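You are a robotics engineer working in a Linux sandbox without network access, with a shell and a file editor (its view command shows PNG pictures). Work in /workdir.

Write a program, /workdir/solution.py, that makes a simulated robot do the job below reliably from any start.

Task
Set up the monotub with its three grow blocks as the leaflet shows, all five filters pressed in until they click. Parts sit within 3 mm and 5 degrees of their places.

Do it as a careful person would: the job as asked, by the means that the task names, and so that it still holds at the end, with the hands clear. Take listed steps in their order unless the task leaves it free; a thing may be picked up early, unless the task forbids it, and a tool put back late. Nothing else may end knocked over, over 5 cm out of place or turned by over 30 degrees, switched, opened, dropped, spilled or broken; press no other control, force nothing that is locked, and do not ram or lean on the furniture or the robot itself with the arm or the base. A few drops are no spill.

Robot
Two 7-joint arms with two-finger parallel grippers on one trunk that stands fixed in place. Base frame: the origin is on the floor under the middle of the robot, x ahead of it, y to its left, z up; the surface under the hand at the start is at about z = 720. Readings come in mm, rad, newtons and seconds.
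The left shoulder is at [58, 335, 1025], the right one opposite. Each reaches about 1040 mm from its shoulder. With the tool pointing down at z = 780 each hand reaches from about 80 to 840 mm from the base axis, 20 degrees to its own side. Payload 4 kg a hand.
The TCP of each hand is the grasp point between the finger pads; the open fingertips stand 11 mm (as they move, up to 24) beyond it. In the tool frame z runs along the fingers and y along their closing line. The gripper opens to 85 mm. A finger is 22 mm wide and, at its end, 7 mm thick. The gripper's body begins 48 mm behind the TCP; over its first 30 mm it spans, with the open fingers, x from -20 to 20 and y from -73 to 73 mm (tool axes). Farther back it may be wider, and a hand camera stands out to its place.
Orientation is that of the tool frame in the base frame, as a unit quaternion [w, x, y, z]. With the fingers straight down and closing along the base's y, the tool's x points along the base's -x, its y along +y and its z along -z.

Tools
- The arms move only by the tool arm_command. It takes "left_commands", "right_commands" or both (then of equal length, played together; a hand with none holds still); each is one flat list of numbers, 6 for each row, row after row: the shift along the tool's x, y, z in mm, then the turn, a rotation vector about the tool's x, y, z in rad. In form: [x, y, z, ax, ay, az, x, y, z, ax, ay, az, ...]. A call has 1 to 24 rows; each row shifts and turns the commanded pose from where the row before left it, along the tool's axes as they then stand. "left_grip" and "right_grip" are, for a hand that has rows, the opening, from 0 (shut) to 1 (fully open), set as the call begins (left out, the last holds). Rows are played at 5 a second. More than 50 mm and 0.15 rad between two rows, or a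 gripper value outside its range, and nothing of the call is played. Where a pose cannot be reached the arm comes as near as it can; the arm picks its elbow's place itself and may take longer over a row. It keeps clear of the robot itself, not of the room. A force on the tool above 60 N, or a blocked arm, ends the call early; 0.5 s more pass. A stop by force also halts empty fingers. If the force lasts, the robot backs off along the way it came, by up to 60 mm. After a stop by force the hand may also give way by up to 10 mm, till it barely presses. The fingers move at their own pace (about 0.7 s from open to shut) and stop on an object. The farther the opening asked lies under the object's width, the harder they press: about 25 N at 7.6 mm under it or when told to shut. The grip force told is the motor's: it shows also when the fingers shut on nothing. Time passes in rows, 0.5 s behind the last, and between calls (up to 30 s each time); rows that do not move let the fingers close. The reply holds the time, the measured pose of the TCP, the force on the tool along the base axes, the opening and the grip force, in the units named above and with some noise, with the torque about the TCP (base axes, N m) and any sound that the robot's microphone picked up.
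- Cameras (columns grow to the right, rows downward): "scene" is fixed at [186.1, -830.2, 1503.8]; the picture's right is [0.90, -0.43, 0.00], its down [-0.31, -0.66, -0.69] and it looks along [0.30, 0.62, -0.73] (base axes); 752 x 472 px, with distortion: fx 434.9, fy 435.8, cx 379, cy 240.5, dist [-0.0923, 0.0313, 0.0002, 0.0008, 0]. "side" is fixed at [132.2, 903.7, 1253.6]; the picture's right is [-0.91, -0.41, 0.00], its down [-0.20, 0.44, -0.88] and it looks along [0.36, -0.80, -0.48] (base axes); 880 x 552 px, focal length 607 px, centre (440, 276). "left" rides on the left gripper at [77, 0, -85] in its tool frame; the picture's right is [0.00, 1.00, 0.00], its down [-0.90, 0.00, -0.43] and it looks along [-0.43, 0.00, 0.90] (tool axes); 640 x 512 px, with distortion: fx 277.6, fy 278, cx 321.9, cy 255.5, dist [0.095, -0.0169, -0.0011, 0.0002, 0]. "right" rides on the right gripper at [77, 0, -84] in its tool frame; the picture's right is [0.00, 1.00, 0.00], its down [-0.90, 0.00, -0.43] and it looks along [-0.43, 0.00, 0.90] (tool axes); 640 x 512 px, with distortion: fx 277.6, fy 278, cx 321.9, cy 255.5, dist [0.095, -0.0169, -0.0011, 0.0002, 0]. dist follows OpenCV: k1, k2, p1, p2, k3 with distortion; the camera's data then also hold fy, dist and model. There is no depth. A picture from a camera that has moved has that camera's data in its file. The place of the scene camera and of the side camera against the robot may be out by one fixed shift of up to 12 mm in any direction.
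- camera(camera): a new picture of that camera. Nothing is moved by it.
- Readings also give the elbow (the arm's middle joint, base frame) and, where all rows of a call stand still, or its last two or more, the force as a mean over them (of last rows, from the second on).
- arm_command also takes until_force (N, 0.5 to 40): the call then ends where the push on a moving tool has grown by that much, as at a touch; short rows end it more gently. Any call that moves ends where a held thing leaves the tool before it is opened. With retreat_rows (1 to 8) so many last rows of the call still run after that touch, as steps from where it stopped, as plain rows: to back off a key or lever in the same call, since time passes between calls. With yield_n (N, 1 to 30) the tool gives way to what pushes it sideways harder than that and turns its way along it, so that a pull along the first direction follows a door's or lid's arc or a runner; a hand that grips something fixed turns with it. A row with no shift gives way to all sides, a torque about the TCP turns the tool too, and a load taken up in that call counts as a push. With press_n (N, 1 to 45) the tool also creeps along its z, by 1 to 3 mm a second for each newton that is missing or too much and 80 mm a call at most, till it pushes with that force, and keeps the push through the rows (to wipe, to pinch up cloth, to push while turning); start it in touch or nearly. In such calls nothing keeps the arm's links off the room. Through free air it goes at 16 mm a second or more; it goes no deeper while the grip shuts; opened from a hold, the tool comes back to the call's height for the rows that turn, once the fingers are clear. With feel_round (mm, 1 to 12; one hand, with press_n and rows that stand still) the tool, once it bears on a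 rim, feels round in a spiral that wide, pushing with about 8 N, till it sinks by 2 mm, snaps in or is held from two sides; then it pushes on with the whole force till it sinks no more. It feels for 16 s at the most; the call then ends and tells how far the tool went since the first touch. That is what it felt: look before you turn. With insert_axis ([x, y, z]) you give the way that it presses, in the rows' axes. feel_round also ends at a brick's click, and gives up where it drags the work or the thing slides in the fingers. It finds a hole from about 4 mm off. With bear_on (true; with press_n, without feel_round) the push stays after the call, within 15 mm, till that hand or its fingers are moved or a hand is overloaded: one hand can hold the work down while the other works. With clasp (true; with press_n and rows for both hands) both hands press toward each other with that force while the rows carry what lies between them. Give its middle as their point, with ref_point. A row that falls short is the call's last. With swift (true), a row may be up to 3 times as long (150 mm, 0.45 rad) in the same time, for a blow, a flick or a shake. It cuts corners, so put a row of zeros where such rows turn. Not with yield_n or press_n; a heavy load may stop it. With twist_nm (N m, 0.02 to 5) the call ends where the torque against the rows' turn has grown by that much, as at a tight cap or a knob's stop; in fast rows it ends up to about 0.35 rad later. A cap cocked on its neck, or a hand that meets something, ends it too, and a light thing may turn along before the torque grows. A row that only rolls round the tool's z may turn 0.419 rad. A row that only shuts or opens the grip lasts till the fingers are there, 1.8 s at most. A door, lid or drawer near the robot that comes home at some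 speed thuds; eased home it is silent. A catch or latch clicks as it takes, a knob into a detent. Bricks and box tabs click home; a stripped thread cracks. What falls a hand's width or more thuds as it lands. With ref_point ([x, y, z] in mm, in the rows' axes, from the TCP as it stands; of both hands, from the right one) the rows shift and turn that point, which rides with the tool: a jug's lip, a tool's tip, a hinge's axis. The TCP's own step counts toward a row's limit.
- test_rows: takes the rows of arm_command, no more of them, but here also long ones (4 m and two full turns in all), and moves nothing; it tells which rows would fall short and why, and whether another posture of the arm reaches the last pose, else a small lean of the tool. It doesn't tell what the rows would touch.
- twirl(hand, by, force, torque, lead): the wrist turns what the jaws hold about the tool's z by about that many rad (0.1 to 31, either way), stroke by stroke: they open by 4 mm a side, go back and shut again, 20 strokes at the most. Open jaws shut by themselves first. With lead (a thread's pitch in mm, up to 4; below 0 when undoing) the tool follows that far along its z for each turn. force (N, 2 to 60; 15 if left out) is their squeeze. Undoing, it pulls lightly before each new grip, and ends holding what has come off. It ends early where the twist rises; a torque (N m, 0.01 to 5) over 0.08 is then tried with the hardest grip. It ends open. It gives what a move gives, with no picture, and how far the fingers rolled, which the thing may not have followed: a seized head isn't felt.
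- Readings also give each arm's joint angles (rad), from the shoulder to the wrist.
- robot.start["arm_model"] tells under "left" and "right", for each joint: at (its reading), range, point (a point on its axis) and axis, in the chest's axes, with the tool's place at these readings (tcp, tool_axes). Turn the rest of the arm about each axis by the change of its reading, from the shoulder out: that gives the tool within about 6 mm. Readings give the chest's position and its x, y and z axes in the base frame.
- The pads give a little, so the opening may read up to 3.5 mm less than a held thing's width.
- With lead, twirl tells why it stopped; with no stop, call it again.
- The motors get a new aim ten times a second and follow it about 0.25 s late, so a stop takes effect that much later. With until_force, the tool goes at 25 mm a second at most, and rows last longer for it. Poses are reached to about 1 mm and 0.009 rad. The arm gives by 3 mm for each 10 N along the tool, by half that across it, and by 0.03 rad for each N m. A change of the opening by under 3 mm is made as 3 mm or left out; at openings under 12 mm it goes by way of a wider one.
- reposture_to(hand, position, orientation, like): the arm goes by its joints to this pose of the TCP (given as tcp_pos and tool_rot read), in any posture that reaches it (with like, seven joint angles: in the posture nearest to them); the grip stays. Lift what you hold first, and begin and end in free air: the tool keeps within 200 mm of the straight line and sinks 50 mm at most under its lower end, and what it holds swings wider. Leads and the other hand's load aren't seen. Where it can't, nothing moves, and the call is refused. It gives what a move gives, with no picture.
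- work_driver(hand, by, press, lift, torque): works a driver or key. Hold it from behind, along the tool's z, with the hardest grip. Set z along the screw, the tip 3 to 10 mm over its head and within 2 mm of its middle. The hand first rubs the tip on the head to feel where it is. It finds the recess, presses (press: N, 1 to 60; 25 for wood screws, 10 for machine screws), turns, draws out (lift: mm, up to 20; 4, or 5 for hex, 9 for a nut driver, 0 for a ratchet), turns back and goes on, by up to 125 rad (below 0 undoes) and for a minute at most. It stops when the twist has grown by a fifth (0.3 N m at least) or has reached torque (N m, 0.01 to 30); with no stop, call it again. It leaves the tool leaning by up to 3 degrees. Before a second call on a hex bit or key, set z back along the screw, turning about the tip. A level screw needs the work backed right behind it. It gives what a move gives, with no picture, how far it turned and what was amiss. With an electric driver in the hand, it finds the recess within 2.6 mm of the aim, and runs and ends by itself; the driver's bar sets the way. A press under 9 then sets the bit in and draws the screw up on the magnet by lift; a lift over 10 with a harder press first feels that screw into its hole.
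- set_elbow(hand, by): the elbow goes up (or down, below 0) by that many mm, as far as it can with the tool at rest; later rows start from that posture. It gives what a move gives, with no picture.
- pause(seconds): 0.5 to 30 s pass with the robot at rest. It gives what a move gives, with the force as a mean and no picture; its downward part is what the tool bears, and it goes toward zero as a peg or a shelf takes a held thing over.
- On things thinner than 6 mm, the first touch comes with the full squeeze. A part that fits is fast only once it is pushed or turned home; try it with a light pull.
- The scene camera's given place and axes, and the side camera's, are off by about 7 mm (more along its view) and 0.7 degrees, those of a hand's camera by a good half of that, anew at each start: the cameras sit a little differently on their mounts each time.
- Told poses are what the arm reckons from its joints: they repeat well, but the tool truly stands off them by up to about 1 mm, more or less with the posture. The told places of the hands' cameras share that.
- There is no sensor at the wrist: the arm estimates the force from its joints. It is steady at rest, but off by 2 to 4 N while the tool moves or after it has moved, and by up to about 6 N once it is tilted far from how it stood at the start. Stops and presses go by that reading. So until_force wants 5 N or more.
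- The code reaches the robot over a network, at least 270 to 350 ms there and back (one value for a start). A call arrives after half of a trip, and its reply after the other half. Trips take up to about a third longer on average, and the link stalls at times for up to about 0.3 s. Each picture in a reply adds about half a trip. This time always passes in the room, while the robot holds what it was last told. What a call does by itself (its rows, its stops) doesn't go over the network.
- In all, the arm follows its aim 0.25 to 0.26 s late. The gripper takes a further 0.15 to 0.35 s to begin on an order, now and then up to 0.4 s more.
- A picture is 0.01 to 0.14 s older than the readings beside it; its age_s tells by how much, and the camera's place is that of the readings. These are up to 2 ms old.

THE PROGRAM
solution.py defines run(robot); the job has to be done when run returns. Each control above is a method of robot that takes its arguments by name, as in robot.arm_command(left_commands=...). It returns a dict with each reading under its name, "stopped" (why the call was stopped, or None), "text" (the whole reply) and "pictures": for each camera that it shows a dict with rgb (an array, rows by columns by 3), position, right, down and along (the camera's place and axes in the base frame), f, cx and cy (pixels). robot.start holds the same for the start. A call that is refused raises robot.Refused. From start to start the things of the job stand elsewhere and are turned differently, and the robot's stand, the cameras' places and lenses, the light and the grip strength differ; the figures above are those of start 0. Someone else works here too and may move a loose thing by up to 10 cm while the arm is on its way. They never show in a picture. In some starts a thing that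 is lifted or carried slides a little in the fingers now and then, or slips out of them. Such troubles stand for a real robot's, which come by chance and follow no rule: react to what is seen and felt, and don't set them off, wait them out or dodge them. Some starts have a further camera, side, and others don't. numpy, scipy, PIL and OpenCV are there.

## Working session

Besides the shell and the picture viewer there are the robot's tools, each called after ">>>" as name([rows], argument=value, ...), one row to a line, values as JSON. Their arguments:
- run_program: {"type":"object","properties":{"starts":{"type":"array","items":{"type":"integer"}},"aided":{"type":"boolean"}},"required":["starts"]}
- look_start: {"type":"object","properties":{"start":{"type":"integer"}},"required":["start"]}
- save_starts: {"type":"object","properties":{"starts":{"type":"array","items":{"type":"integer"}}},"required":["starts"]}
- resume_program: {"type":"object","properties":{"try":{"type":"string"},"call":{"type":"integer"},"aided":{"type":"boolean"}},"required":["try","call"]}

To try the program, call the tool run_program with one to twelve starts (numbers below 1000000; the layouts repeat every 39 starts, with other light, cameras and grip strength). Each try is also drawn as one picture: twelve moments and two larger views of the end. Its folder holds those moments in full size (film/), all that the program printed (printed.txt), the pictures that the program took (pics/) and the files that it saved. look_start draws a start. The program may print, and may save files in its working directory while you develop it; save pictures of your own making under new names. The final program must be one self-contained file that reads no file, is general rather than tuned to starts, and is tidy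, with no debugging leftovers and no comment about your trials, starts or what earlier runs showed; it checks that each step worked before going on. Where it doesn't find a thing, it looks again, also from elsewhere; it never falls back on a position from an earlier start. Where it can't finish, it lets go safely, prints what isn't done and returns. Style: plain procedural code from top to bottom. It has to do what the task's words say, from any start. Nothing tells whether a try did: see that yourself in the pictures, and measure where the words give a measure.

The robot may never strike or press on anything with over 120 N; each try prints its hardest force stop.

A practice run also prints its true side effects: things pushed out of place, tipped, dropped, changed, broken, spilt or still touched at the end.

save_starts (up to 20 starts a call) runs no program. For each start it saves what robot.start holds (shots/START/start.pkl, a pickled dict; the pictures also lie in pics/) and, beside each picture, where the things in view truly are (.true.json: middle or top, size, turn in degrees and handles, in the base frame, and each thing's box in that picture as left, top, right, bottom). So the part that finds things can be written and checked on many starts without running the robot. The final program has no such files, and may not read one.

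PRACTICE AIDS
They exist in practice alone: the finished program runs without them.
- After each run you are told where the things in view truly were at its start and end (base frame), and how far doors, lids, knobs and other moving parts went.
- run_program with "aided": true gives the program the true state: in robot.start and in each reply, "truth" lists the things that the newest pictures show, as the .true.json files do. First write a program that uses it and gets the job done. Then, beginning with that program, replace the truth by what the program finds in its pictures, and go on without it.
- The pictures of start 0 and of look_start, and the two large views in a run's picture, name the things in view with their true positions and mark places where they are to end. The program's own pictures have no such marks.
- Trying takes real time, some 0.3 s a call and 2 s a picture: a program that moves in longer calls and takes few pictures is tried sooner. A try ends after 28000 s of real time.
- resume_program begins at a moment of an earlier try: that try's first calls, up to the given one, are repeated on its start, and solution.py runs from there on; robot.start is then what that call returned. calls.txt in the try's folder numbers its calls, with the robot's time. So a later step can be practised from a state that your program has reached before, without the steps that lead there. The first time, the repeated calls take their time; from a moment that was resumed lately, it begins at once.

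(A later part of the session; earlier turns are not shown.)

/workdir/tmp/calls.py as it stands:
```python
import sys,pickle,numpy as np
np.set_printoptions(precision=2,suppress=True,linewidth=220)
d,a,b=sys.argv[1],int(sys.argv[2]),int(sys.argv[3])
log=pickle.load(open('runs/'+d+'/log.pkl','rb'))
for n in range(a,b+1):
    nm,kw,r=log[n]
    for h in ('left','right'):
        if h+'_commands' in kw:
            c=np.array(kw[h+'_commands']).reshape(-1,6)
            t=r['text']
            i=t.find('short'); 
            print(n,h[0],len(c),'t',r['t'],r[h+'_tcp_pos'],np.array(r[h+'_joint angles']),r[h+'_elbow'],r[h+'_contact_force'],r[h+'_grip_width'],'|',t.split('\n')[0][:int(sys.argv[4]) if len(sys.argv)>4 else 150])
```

>>> run_program(starts=[219,220,222,223,224,225,226,227,228], aided=true)

```text
start 219: the program ran to its end; ended at 929 s after 459 calls; force stops 0; side effects: none; picture: runs/031_start219/film.png
truly, at the start (base frame, mm): monotub middle [570.0, 43.0, 785.0], turned 178.0 degrees; drain grid middle [796.0, 344.0, 740.0], turned 151.0 degrees; grow block middle [689.0, 571.0, 750.0], turned -62.0 degrees; grow block middle [516.0, 504.0, 750.0], turned 39.0 degrees; grow block middle [532.0, 366.0, 750.0], turned -100.0 degrees; monotub lid middle [735.0, -317.0, 740.0], turned -95.0 degrees; humidity gauge middle [550.0, -338.0, 733.0], turned -79.0 degrees; mist nozzle middle [540.0, -113.0, 742.0], turned 149.0 degrees; air fan middle [562.0, -587.0, 732.0], turned 15.0 degrees; vent filter middle [459.0, 246.0, 738.0], turned -21.0 degrees; vent filter middle [518.0, 222.0, 738.0], turned -56.0 degrees; vent filter middle [497.0, -169.0, 738.0], turned -30.0 degrees; vent filter middle [650.0, -119.0, 738.0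], turned 10.0 degrees; fan filter middle [523.0, -507.0, 729.0], turned 175.0 degrees
truly, at the end (base frame, mm): monotub middle [570.0, 42.0, 785.0], turned 178.0 degrees; drain grid middle [571.0, 40.0, 744.0], turned -3.0 degrees; grow block middle [488.0, 44.0, 762.0], turned 177.0 degrees; grow block middle [654.0, 38.0, 762.0], turned -2.0 degrees; grow block middle [571.0, 41.0, 762.0], turned 177.0 degrees; monotub lid middle [569.0, 43.0, 860.0], turned -2.0 degrees; humidity gauge middle [483.0, 89.0, 859.0], turned 68.0 degrees; mist nozzle middle [480.0, -3.0, 867.0], turned 159.0 degrees; air fan middle [654.0, 40.0, 866.0], turned -2.0 degrees; vent filter middle [415.0, 94.0, 812.0], turned -93.0 degrees; vent filter middle [730.0, 80.0, 812.0], turned 88.0 degrees; vent filter middle [726.0, -10.0, 812.0], turned 88.0 degrees; vent filter middle [411.0, 4.0, 812.0], turned 81.0 degrees; fan filter middle [654.0, 40.0, 881.0], turned -157.0 degrees
The monotub is set up.
cpu 80.6 calls 459

start 220: the program ran to its end; ended at 857 s after 429 calls; force stops 0; side effects: none; picture: runs/031_start220/film.png
truly, at the start (base frame, mm): monotub middle [576.0, -146.0, 785.0], turned 172.0 degrees; drain grid middle [806.0, 169.0, 740.0], turned -11.0 degrees; grow block middle [509.0, 487.0, 750.0], turned -110.0 degrees; grow block middle [479.0, 356.0, 750.0], turned -81.0 degrees; grow block middle [503.0, 236.0, 750.0], turned 94.0 degrees; monotub lid middle [683.0, -450.0, 740.0], turned -90.0 degrees; humidity gauge middle [525.0, -494.0, 733.0], turned 139.0 degrees; mist nozzle middle [396.0, -462.0, 742.0], turned 14.0 degrees; air fan middle [500.0, -593.0, 732.0], turned 84.0 degrees; vent filter middle [428.0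, 140.0, 738.0], turned -28.0 degrees; vent filter middle [555.0, 49.0, 738.0], turned 2.0 degrees; vent filter middle [458.0, -328.0, 738.0], turned -30.0 degrees; vent filter middle [531.0, -340.0, 738.0], turned -34.0 degrees; fan filter middle [413.0, -566.0, 729.0], turned 41.0 degrees
truly, at the end (base frame, mm): monotub middle [576.0, -147.0, 785.0], turned 173.0 degrees; drain grid middle [575.0, -147.0, 744.0], turned -7.0 degrees; grow block middle [494.0, -137.0, 762.0], turned 173.0 degrees; grow block middle [657.0, -158.0, 762.0], turned 172.0 degrees; grow block middle [575.0, -147.0, 762.0], turned -7.0 degrees; monotub lid middle [575.0, -146.0, 860.0], turned -7.0 degrees; humidity gauge middle [493.0, -93.0, 859.0], turned 148.0 degrees; mist nozzle middle [482.0, -184.0, 867.0], turned -114.0 degrees; air fan middle [660.0, -157.0, 866.0], turned 172.0 degrees; vent filter middle [425.0, -82.0, 812.0], turned -98.0 degrees; vent filter middle [414.0, -172.0, 812.0], turned -96.0 degrees; vent filter middle [727.0, -211.0, 812.0], turned -97.0 degrees; fan filter middle [660.0, -157.0, 881.0], turned 140.0 degrees
The monotub is set up.
cpu 81.3 calls 429

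start 222: the program ran to its end; ended at 1145 s after 539 calls; force stops 0; side effects: none; picture: runs/031_start222/film.png
truly, at the start (base frame, mm): monotub middle [450.0, -50.0, 785.0], turned -90.0 degrees; drain grid middle [733.0, 82.0, 740.0], turned 73.0 degrees; grow block middle [627.0, 373.0, 750.0], turned -118.0 degrees; grow block middle [467.0, 459.0, 750.0], turned 113.0 degrees; grow block middle [430.0, 308.0, 750.0], turned -52.0 degrees; monotub lid middle [637.0, -377.0, 740.0], turned -95.0 degrees; humidity gauge middle [402.0, -572.0, 733.0], turned 100.0 degrees; mist nozzle middle [343.0, -235.0, 742.0], turned 133.0 degrees; air fan middle [527.0, -607.0, 732.0], turned 36.0 degrees; vent filter middle [541.0, 183.0, 738.0], turned -31.0 degrees; vent filter middle [480.0, 147.0, 738.0], turned -40.0 degrees; vent filter middle [348.0, -297.0, 738.0], turned 0.0 degrees; vent filter middle [432.0, -230.0, 738.0], turned -46.0 degrees; fan filter middle [460.0, -439.0, 729.0], turned -137.0 degrees
truly, at the end (base frame, mm): monotub middle [449.0, -51.0, 785.0], turned -90.0 degrees; drain grid middle [450.0, -52.0, 744.0], turned 90.0 degrees; grow block middle [449.0, -133.0, 762.0], turned -90.0 degrees; grow block middle [450.0, 32.0, 762.0], turned 90.0 degrees; grow block middle [449.0, -52.0, 762.0], turned -90.0 degrees; monotub lid middle [449.0, -52.0, 860.0], turned -90.0 degrees; humidity gauge middle [491.0, 36.0, 859.0], turned 143.0 degrees; mist nozzle middle [399.0, 37.0, 867.0], turned 118.0 degrees; air fan middle [449.0, -137.0, 866.0], turned 180.0 degrees; vent filter middle [405.0, 107.0, 812.0], turned 1.0 degrees; vent filter middle [495.0, 107.0, 812.0], turned 0.0 degrees; vent filter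 middle [404.0, -209.0, 812.0], turned 169.0 degrees; vent filter middle [494.0, -209.0, 812.0], turned 0.0 degrees; fan filter middle [449.0, -137.0, 881.0], turned -94.0 degrees
Looking again, as the grow block slipped out of the fingers.
Looking again, as the grow block slipped out of the fingers.
The monotub is set up.
cpu 164.6 calls 539

start 223: the program ran to its end; ended at 866 s after 446 calls; force stops 0; side effects: none; picture: runs/031_start223/film.png
truly, at the start (base frame, mm): monotub middle [563.0, 6.0, 785.0], turned -118.0 degrees; drain grid middle [907.0, 263.0, 740.0], turned -15.0 degrees; grow block middle [504.0, 549.0, 750.0], turned -62.0 degrees; grow block middle [505.0, 406.0, 750.0], turned -90.0 degrees; grow block middle [495.0, 323.0, 750.0], turned 101.0 degrees; monotub lid middle [739.0, -346.0, 740.0], turned -90.0 degrees; humidity gauge middle [566.0, -346.0, 733.0], turned 51.0 degrees; mist nozzle middle [422.0, -289.0, 742.0], turned 53.0 degrees; air fan middle [582.0, -498.0, 732.0], turned -17.0 degrees; vent filter middle [507.0, 227.0, 738.0], turned -2.0 degrees; vent filter middle [577.0, 212.0, 738.0], turned -31.0 degrees; vent filter middle [500.0, -264.0, 738.0], turned -55.0 degrees; vent filter middle [577.0, -258.0, 738.0], turned -50.0 degrees; fan filter middle [472.0, -377.0, 729.0], turned -75.0 degrees
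truly, at the end (base frame, mm): monotub middle [565.0, 9.0, 785.0], turned -118.0 degrees; drain grid middle [565.0, 8.0, 744.0], turned -118.0 degrees; grow block middle [526.0, -66.0, 762.0], turned -118.0 degrees; grow block middle [604.0, 81.0, 762.0], turned -118.0 degrees; grow block middle [564.0, 8.0, 762.0], turned 62.0 degrees; monotub lid middle [563.0, 9.0, 860.0], turned -118.0 degrees; humidity gauge middle [642.0, 68.0, 859.0], turned 159.0 degrees; mist nozzle middle [560.0, 111.0, 867.0], turned 24.0 degrees; air fan middle [524.0, -66.0, 866.0], turned 63.0 degrees; vent filter middle [598.0, 169.0, 812.0], turned 151.0 degrees; vent filter middle [678.0, 128.0, 812.0], turned -26.0 degrees; vent filter middle [531.0, -152.0, 812.0], turned 152.0 degrees; vent filter middle [451.0, -110.0, 812.0], turned 152.0 degrees; fan filter middle [524.0, -66.0, 881.0], turned -89.0 degrees
The monotub is set up.
cpu 78.9 calls 446

start 224: the program ran to its end; ended at 1149 s after 537 calls; force stops 0; side effects: none; picture: runs/031_start224/film.png
truly, at the start (base frame, mm): monotub middle [450.0, 50.0, 785.0], turned -90.0 degrees; drain grid middle [743.0, 297.0, 740.0], turned -125.0 degrees; grow block middle [455.0, 635.0, 750.0], turned -52.0 degrees; grow block middle [394.0, 476.0, 750.0], turned -88.0 degrees; grow block middle [437.0, 371.0, 750.0], turned -91.0 degrees; monotub lid middle [622.0, -271.0, 740.0], turned -88.0 degrees; humidity gauge middle [381.0, -271.0, 733.0], turned 136.0 degrees; mist nozzle middle [467.0, -492.0, 742.0], turned 57.0 degrees; air fan middle [368.0, -589.0, 732.0], turned 106.0 degrees; vent filter middle [398.0, 273.0, 738.0], turned -65.0 degrees; vent filter middle [511.0, 286.0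, 738.0], turned -14.0 degrees; vent filter middle [462.0, -140.0, 738.0], turned -10.0 degrees; vent filter middle [468.0, -209.0, 738.0], turned -60.0 degrees; fan filter middle [430.0, -375.0, 729.0], turned 10.0 degrees; leaflet middle [860.0, -301.0, 853.0], turned -88.0 degrees
truly, at the end (base frame, mm): monotub middle [450.0, 49.0, 785.0], turned -90.0 degrees; drain grid middle [450.0, 47.0, 744.0], turned -90.0 degrees; grow block middle [450.0, -34.0, 762.0], turned -90.0 degrees; grow block middle [450.0, 131.0, 762.0], turned -90.0 degrees; grow block middle [450.0, 48.0, 762.0], turned -90.0 degrees; monotub lid middle [450.0, 50.0, 860.0], turned -90.0 degrees; humidity gauge middle [492.0, 138.0, 859.0], turned 153.0 degrees; mist nozzle middle [400.0, 137.0, 867.0], turned -32.0 degrees; air fan middle [450.0, -36.0, 866.0], turned -90.0 degrees; vent filter middle [405.0, 207.0, 812.0], turned 0.0 degrees; vent filter middle [495.0, 207.0, 812.0], turned 1.0 degrees; vent filter middle [405.0, -109.0, 812.0], turned 180.0 degrees; fan filter middle [450.0, -36.0, 881.0], turned 34.0 degrees
Looking again, as the mist nozzle slipped out of the fingers.
Looking again, as the humidity gauge slipped out of the fingers.
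The monotub is set up.
cpu 159.1 calls 537

start 225: the program ran to its end; ended at 929 s after 463 calls; force stops 0; side effects: none; picture: runs/031_start225/film.png
truly, at the start (base frame, mm): monotub middle [638.0, -36.0, 785.0], turned -93.0 degrees; drain grid middle [786.0, 296.0, 740.0], turned -87.0 degrees; grow block middle [548.0, 556.0, 750.0], turned 34.0 degrees; grow block middle [527.0, 426.0, 750.0], turned -99.0 degrees; grow block middle [489.0, 320.0, 750.0], turned -82.0 degrees; monotub lid middle [733.0, -364.0, 740.0], turned -89.0 degrees; humidity gauge middle [604.0, -586.0, 733.0], turned 124.0 degrees; mist nozzle middle [566.0, -432.0, 742.0], turned 53.0 degrees; air fan middle [492.0, -489.0, 732.0], turned -53.0 degrees; vent filter middle [445.0, 240.0, 738.0], turned -64.0 degrees; vent filter middle [614.0, 227.0, 738.0], turned -2.0 degrees; vent filter middle [503.0, -224.0, 738.0], turned -39.0 degrees; vent filter middle [485.0, -165.0, 738.0], turned -43.0 degrees; fan filter middle [501.0, -337.0, 729.0], turned -84.0 degrees
truly, at the end (base frame, mm): monotub middle [639.0, -38.0, 785.0], turned -93.0 degrees; drain grid middle [638.0, -38.0, 744.0], turned -93.0 degrees; grow block middle [635.0, -120.0, 762.0], turned 88.0 degrees; grow block middle [644.0, 45.0, 762.0], turned -94.0 degrees; grow block middle [639.0, -38.0, 762.0], turned -93.0 degrees; monotub lid middle [641.0, -38.0, 860.0], turned -93.0 degrees; humidity gauge middle [688.0, 47.0, 859.0], turned -103.0 degrees; mist nozzle middle [597.0, 53.0, 867.0], turned 97.0 degrees; air fan middle [636.0, -124.0, 866.0], turned -3.0 degrees; vent filter middle [603.0, 122.0, 812.0], turned -3.0 degrees; vent filter middle [693.0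, 117.0, 812.0], turned 176.0 degrees; vent filter middle [675.0, -198.0, 812.0], turned 176.0 degrees; vent filter middle [585.0, -193.0, 812.0], turned 174.0 degrees; fan filter middle [636.0, -124.0, 881.0], turned 18.0 degrees
The monotub is set up.
cpu 81.0 calls 463

start 226: the program ran to its end; ended at 872 s after 444 calls; force stops 0; side effects: none; picture: runs/031_start226/film.png
truly, at the start (base frame, mm): monotub middle [574.0, -39.0, 785.0], turned -108.0 degrees; drain grid middle [776.0, 367.0, 740.0], turned -115.0 degrees; grow block middle [525.0, 468.0, 750.0], turned -75.0 degrees; grow block middle [509.0, 338.0, 750.0], turned -110.0 degrees; grow block middle [383.0, 234.0, 750.0], turned 5.0 degrees; monotub lid middle [691.0, -409.0, 740.0], turned -91.0 degrees; humidity gauge middle [406.0, -428.0, 733.0], turned -97.0 degrees; mist nozzle middle [541.0, -509.0, 742.0], turned -86.0 degrees; air fan middle [433.0, -526.0, 732.0], turned 77.0 degrees; vent filter middle [458.0, 223.0, 738.0], turned -40.0 degrees; vent filter middle [551.0, 183.0, 738.0], turned -2.0 degrees; vent filter middle [440.0, -254.0, 738.0], turned -17.0 degrees; vent filter middle [433.0, -307.0, 738.0], turned -45.0 degrees; fan filter middle [490.0, -410.0, 729.0], turned -104.0 degrees
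truly, at the end (base frame, mm): monotub middle [575.0, -38.0, 785.0], turned -108.0 degrees; drain grid middle [574.0, -38.0, 744.0], turned -108.0 degrees; grow block middle [550.0, -116.0, 762.0], turned -108.0 degrees; grow block middle [600.0, 39.0, 762.0], turned -108.0 degrees; grow block middle [575.0, -39.0, 762.0], turned 72.0 degrees; monotub lid middle [575.0, -38.0, 860.0], turned -108.0 degrees; humidity gauge middle [642.0, 33.0, 859.0], turned -69.0 degrees; mist nozzle middle [555.0, 61.0, 867.0], turned -133.0 degrees; air fan middle [549.0, -120.0, 866.0], turned -108.0 degrees; vent filter middle [580.0, 126.0, 812.0], turned 160.0 degrees; vent filter middle [666.0, 99.0, 812.0], turned 162.0 degrees; vent filter middle [484.0, -174.0, 812.0], turned -17.0 degrees; fan filter middle [549.0, -120.0, 881.0], turned -49.0 degrees
The monotub is set up.
cpu 95.1 calls 444

start 227: the program ran to its end; ended at 891 s after 445 calls; force stops 0; side effects: none; picture: runs/031_start227/film.png
truly, at the start (base frame, mm): monotub middle [550.0, 0.0, 785.0], turned -90.0 degrees; drain grid middle [876.0, 360.0, 740.0], turned -94.0 degrees; grow block middle [589.0, 524.0, 750.0], turned 166.0 degrees; grow block middle [556.0, 377.0, 750.0], turned 64.0 degrees; grow block middle [767.0, 112.0, 750.0], turned -29.0 degrees; monotub lid middle [727.0, -338.0, 740.0], turned -92.0 degrees; humidity gauge middle [465.0, -392.0, 733.0], turned 86.0 degrees; mist nozzle middle [576.0, -619.0, 742.0], turned -163.0 degrees; air fan middle [689.0, -572.0, 732.0], turned 112.0 degrees; vent filter middle [463.0, 250.0, 738.0], turned -10.0 degrees; vent filter middle [692.0, 219.0, 738.0], turned -42.0 degrees; vent filter middle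 [453.0, -246.0, 738.0], turned -8.0 degrees; vent filter middle [540.0, -200.0, 738.0], turned -25.0 degrees; fan filter middle [549.0, -346.0, 729.0], turned -36.0 degrees
truly, at the end (base frame, mm): monotub middle [552.0, 0.0, 785.0], turned -90.0 degrees; drain grid middle [552.0, 1.0, 744.0], turned -90.0 degrees; grow block middle [552.0, 83.0, 762.0], turned 90.0 degrees; grow block middle [553.0, -82.0, 762.0], turned 90.0 degrees; grow block middle [551.0, 0.0, 762.0], turned -90.0 degrees; monotub lid middle [552.0, 0.0, 860.0], turned -90.0 degrees; humidity gauge middle [594.0, 89.0, 859.0], turned 72.0 degrees; mist nozzle middle [502.0, 88.0, 867.0], turned -102.0 degrees; air fan middle [552.0, -85.0, 866.0], turned -90.0 degrees; vent filter middle [507.0, 158.0, 812.0], turned 1.0 degrees; vent filter middle [597.0, 158.0, 812.0], turned 1.0 degrees; vent filter middle [507.0, -157.0, 812.0], turned 178.0 degrees; fan filter middle [552.0, -85.0, 881.0], turned 140.0 degrees
The monotub is set up.
cpu 100.3 calls 445

start 228: the program ran to its end; ended at 1008 s after 511 calls; force stops 0; side effects: none; picture: runs/031_start228/film.png
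truly, at the start (base frame, mm): monotub middle [531.0, -81.0, 785.0], turned -62.0 degrees; drain grid middle [828.0, 247.0, 740.0], turned -83.0 degrees; grow block middle [491.0, 429.0, 750.0], turned 67.0 degrees; grow block middle [505.0, 311.0, 750.0], turned -91.0 degrees; grow block middle [509.0, 223.0, 750.0], turned -93.0 degrees; monotub lid middle [683.0, -450.0, 740.0], turned -90.0 degrees; humidity gauge middle [789.0, -153.0, 733.0], turned 174.0 degrees; mist nozzle middle [577.0, -653.0, 742.0], turned -146.0 degrees; air fan middle [426.0, -614.0, 732.0], turned -100.0 degrees; vent filter middle [392.0, 180.0, 738.0], turned -17.0 degrees; vent filter middle [632.0, 152.0, 738.0], turned -15.0 degrees; vent filter middle [396.0, -298.0, 738.0], turned -32.0 degrees; vent filter middle [513.0, -356.0, 738.0], turned -17.0 degrees; fan filter middle [464.0, -425.0, 729.0], turned -22.0 degrees
truly, at the end (base frame, mm): monotub middle [532.0, -82.0, 785.0], turned -62.0 degrees; drain grid middle [532.0, -81.0, 744.0], turned -62.0 degrees; grow block middle [493.0, -9.0, 762.0], turned 118.0 degrees; grow block middle [570.0, -154.0, 762.0], turned -62.0 degrees; grow block middle [533.0, -82.0, 762.0], turned -62.0 degrees; monotub lid middle [531.0, -82.0, 860.0], turned -62.0 degrees; humidity gauge middle [528.0, 16.0, 859.0], turned -128.0 degrees; mist nozzle middle [447.0, -27.0, 867.0], turned 61.0 degrees; air fan middle [571.0, -158.0, 866.0], turned -62.0 degrees; vent filter middle [499.0, 79.0, 812.0], turned 31.0 degrees; vent filter middle [419.0, 37.0, 812.0], turned 30.0 degrees; vent filter middle [566.0, -243.0, 812.0], turned -153.0 degrees; vent filter middle [645.0, -201.0, 812.0], turned -153.0 degrees; fan filter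 middle [571.0, -158.0, 881.0], turned -128.0 degrees
Looking again, as the drain grid slipped out of the fingers.
Looking again, as the fan slipped out of the fingers.
The monotub is set up.
cpu 115.6 calls 511
```

```bash
cd /workdir && python3 tmp/judge.py 'runs/031*'; sort -n tmp/memlog.txt | tail -1; grep -h "UNSURE" runs/031*/log.txt | sort | uniq -c | cut -c1-80; cat tmp/judge.py
```

```text
031_start219 takes 13 rises 1 stops 1 | G2.2 B1.0 B1.9 B1.4 V2.0 V1.6 V1.5 V1.5 L1.4 N1.1 H1.1 F0.1 C0.1
031_start220 takes 13 rises 1 stops 0 | G1.0 B0.1 B1.3 B1.0 V1.1 V0.7 V0.5 V0.3 L1.4 N1.0 H0.6 F0.9 C0.9
031_start222 takes 16 rises 3 stops 1 | G1.4 B0.5 B1.1 B1.0 V1.0 V1.0 V0.0 V0.0 L1.0 N1.0 H0.0 F0.0 C0.0
      ['47:SETBACK the grow block slipped out of the fingers', '106:SETBACK the grow block slipped out of the fingers', '182:SHORT left 341 80 [ 0.38 1.29 0.21 0.75 0.05 2.05 ', '182:EASE left 0 -56']
031_start223 takes 13 rises 1 stops 0 | G1.0 B2.2 B0.9 B1.4 V1.6 V1.1 V0.6 V0.6 L2.0 N0.8 H1.2 F0.9 C0.9
031_start224 takes 17 rises 3 stops 1 | G2.0 B0.5 B0.5 B1.0 V0.0 V0.0 V0.0 V0.0 L1.0 N1.0 H0.0 F1.0 C1.0
      ['351:SETBACK the mist nozzle slipped out of the fingers', '374:UNFLIP right [-0.32 0.38 0.15 2.17 2.26 -0.78 -0.9', '428:SETBACK the humidity gauge slipped out of the fing']
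031_start225 takes 13 rises 1 stops 1 | G1.0 B0.5 B0.9 B0.0 V0.7 V0.9 V0.7 V0.9 L2.0 N1.4 H0.8 F1.2 C1.2
031_start226 takes 13 rises 1 stops 0 | G1.0 B0.7 B1.5 B1.0 V1.0 V0.9 V0.2 V0.7 L0.0 N0.4 H0.3 F1.2 C1.2
031_start227 takes 13 rises 2 stops 0 | G1.0 B0.5 B1.1 B1.0 V0.0 V0.0 V1.0 V0.0 L0.0 N0.0 H1.0 F0.0 C0.0
031_start228 takes 16 rises 4 stops 0 | G1.0 B0.3 B1.1 B1.0 V1.5 V1.1 V0.6 V1.1 L1.0 N1.7 H1.4 F1.0 C1.0
      ['25:SETBACK the drain grid slipped out of the fingers', '421:SETBACK the fan slipped out of the fingers']
2327
      7 14 t23 UNSURE []
      2 14 t24 UNSURE []
"""final errors from the last truth of each part in an aided run, and a digest of the log"""
import sys,re,glob,pickle,numpy as np
def rot(a): a=np.radians(a); return np.array([[np.cos(a),np.sin(a)],[-np.sin(a),np.cos(a)]])
def errors(T):
    def one(n): return [t for t in T if t['name']==n]
    if not one('monotub'): return 'no tub'
    tub=one('monotub')[0]; out=[]
    def loc(t,b): return rot(b['yaw'])@(np.array(t['centre'][:2])-b['centre'][:2])
    def rep(tag,t,b,spots,z,per=180):
        p=loc(t,b); e=min(np.linalg.norm(p-s) for s in np.array(spots,float)); a=abs((t['yaw']-b['yaw']+per/2)%per-per/2) if per else 0
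        dz=t['centre'][2]-z
        out.append('%s%.1f'%(tag,e)+('/a%.0f'%a if a>2 else '')+('/z%+.0f'%dz if abs(dz)>1 else '')+('!!' if e>3 or a>5 or abs(dz)>2 else ''))
    for t in one('drain grid'): rep('G',t,tub,[(0,0)],744)
    for t in one('grow block'): rep('B',t,tub,[(0,0),(82.5,0),(-82.5,0)],762)
    for t in one('vent filter'): rep('V',t,tub,[(x,y) for x in(-158,158) for y in(-45,45)],812,0)
    for lid in one('monotub lid'):
        rep('L',lid,tub,[(0,0)],860)
        for t in one('mist nozzle'): rep('N',t,lid,[(-88,-50),(88,50)],867,0)
        for t in one('humidity gauge'): rep('H',t,lid,[(-88,42),(88,-42)],859,0)
        for t in one('air fan'): rep('F',t,lid,[(85,0),(-85,0)],866,90)
        for t in one('fan filter'): rep('C',t,lid,[(85,0),(-85,0)],881,0)
    return ' '.join(out)+('' if len(out)==13 else ' (%d)'%len(out))
for d in sorted(sum([glob.glob(a) for a in sys.argv[1:]],[]),key=lambda d:int(d.split('start')[-1])):
    L=open(d+'/log.txt').read().split('\n')
    takes=sum(' take ' in l for l in L); 
    ev=[l.split()[0]+':'+' '.join(l.split()[2:])[:50] for l in L if re.search('SETBACK|felt|Traceback|Error|UNFLIP|SHORT|EASE|PULL|REFUSED',l)]
    st=[l for l in L if ' stopped ' in l and 'left the tool' not in l]
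    log=pickle.load(open(d+'/log.pkl','rb')); T={}
    for nm,kw,r in log[-2:]:
        if kw.get('camera') in('scene','side'):
            for t in r.get('truth') or []: T[(t['name'],tuple(t['centre']))]=t
    print(d[5:],'takes',takes,'rises',sum(' search ' in l and int(l.split()[0])>14 for l in L),'stops',len(st),'|',errors(list(T.values())) if T else '')
    if ev: print('     ',ev[:14])
```

```bash
cd /workdir && awk '$1>=40 && $1<=200' runs/031_start222/log.txt | grep -v "tumble\|speckles\|locate\|search\|trim" | cut -c1-170; python3 tmp/calls.py 031_start222 176 186 0 | cut -c1-150
```

```text
46 t121 width 55.2
47 t123 stopped stopped in row 7 (left hand): the held thing left the tool; the commanded pose is now the  {'left': ('(430.2 306.9 821.0 | 179.7 -0.2 38.2)', array([-0.5,
47 t123 SETBACK the grow block slipped out of the fingers
64 t150 sightings [(0.75, array([440., 304., 750.])), (0.62, array([466., 458., 750.])), (0.55, array([626., 374., 750.])), (0.42, array([468., 324., 750.])), (0.4, array
74 t186 EXAMINED grow block (439.5 303.1 720.0 | 0.0 0.0 -54.6) 0.93
74 t186 take grow block left [215.  -0.   0.] 12.5 70
81 t204 width 54.8
83 t206 in hand grow block (-0.2 -0.0 0.5 | -0.0 -0.2 -0.0) 0.88 66
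86 t217 in hand grow block (-0.0 0.0 -0.0 | -0.0 0.0 0.0) 0.88 66
86 t217 FILLED (0.2 0.2 -0.0 | -0.0 -0.0 0.1)
86 t217 put grow block [180.   0.  -0.] 0.6
89 t224 in hand grow block (0.0 -0.0 0.0 | -0.1 0.0 0.0) 0.86 66
92 t230 lowered (-0.9 0.4 -0.3 | -0.1 -0.0 0.1) [-3.2 -2.  -2.3]
96 t235 CONTENT drain grid (0.2 -0.3 4.0 | 0.0 -0.0 -0.0)
96 t235 SITS grow block (-0.7 0.4 0.3 | -0.5 0.0 -0.0) 0.94 66
96 t235 LEVEL grow block (-0.7 0.6 0.0 | -0.0 0.0 -0.1) 0.94 66
96 t235 take grow block left [152.   0.   0.] 18.6 70
103 t250 width 54.8
105 t252 in hand grow block (-0.3 -0.0 0.5 | -0.1 -0.4 -0.2) 0.82 66
106 t257 stopped stopped in row 19 (left hand): the held thing left the tool; the commanded pose is now the {'left': ('(663.4 96.7 879.7 | -174.1 -0.2 -11.9)', array([ 0.
106 t257 SETBACK the grow block slipped out of the fingers
123 t286 sightings [(0.57, array([716., 182., 750.])), (0.35, array([466., 460., 750.])), (0.29, array([452., -50., 783.])), (0.26, array([712., 164., 783.])), (0.2, arra
134 t332 EXAMINED grow block (702.8 155.6 747.2 | 102.6 89.9 166.7) 0.97
134 t332 take grow block left [203.  -0.  -0.] 20.1 70
141 t351 width 54.8
143 t353 in hand grow block (0.8 0.1 0.3 | 0.5 -0.5 0.1) 0.85 66
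146 t363 in hand grow block (0.0 -0.0 -0.0 | 0.0 -0.1 -0.0) 0.81 66
146 t363 FILLED (0.2 -0.2 -0.0 | -0.0 -0.0 0.0)
146 t363 put grow block [180.   1. -10.] 5.2
149 t370 in hand grow block (-0.0 0.0 -0.0 | -0.0 0.1 0.0) 0.88 66
156 t381 lowered (0.4 0.5 0.5 | 0.0 0.0 -0.1) [ 0.9  0.9 -1.9]
164 t391 CONTENT drain grid (-0.6 -0.4 4.0 | 0.0 -0.0 0.0)
164 t391 CONTENT grow block (-1.3 0.4 12.0 | -0.0 -0.0 0.2)
164 t391 SITS grow block (1.7 -0.3 -0.1 | -0.7 -0.8 0.3) 0.93 66
164 t391 LEVEL grow block (1.0 -0.1 0.0 | -0.0 -0.0 0.4) 0.93 66
164 t391 take grow block left [154.  -0.   0.] 67.8 74.5
171 t408 width 60.0
173 t410 in hand grow block (-0.6 -0.0 0.1 | 0.1 0.1 -0.0) 0.88 66
173 t410 aside (434.0 271.9 733.4 | 0.0 33.0 150.0) [240.  -0. -57.] 59.6
175 t416 in hand grow block (-0.0 0.1 0.0 | 0.2 -0.1 -0.0) 0.84 66
182 t429 SHORT left 341 80 [ 0.38  1.29  0.21  0.75  0.05  2.05 -1.27]
182 t429 EASE left 0 -56
197 t452 sightings [(0.78, array([442., 268., 750.])), (0.46, array([424., 238., 750.])), (0.44, array([458., 298., 750.])), (0.44, array([444., 278., 783.])), (0.34, arr
176 l 13 t 419.8 [439.8, 269.6, 774.7] [ 0.32  1.26  0.04  1.04  0.16  1.81 -1.38] [442.0, 207.9, 1153.1] [-3.0, -1.8, -0.6] 60.0 | 
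177 l 3 t 421.6 [440.0, 269.6, 773.6] [ 0.32  1.25  0.04  1.05  0.16  1.8  -1.38] [441.0, 209.1, 1155.1] [-3.1, -1.2, -1.1] 69.6 | 
178 l 5 t 423.4 [468.2, 253.2, 795.8] [ 0.33  1.29  0.05  0.87  0.15  1.95 -1.36] [444.0, 204.1, 1142.0] [-2.8, -0.6, 0.2] 69.6 | 
179 l 3 t 425.3 [468.3, 253.2, 796.0] [ 0.33  1.29  0.05  0.87  0.15  1.95 -1.36] [444.0, 204.1, 1142.0] [-2.8, -0.8, 0.0] 85.2 | 
180 l 4 t 426.7 [487.1, 242.6, 810.4] [ 0.39  1.33  0.25  0.73  0.03  2.05 -1.25] [439.8, 178.2, 1123.9] [-2.3, -1.4, -2.7] 85.2 | 
181 l 6 t 427.7 [488.4, 241.2, 816.0] [ 0.38  1.32  0.21  0.73  0.05  2.05 -1.27] [439.9, 182.9, 1129.1] [-2.4, -0.8, -2.5] 85.2 | 
182 l 20 t 428.7 [489.6, 241.9, 826.0] [ 0.38  1.29  0.21  0.75  0.05  2.05 -1.27] [436.8, 183.9, 1140.1] [-2.0, 0.0, -1.1] 85.2 | 
183 l 6 t 430.7 [489.3, 241.3, 866.3] [ 0.38  0.83  0.18  1.31  0.    1.48 -1.27] [352.1, 221.0, 1307.0] [-0.5, -0.6, -0.8] 85.2 | 
184 l 14 t 434.4 [380.5, 499.6, 1020.7] [-0.86  0.19 -0.44  1.76  0.09  1.22  0.39] [105.0, 391.9, 1439.0] [-0.8, -0.5, 0.0] 85.2 | 
185 l 4 t 436.0 [491.2, 479.6, 1058.9] [-0.68  0.33 -0.46  1.45  0.13  1.31  0.22] [161.1, 419.9, 1423.0] [-1.2, -2.3, -2.2] 85.2 | 
185 r 4 t 436.0 [491.6, -479.7, 1058.2] [-0.61  0.32 -0.36  1.46  0.09  1.3   0.25] [163.9, -410.1, 1424.9] [-2.7, 0.2, -2.0] 85.2 | 
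```

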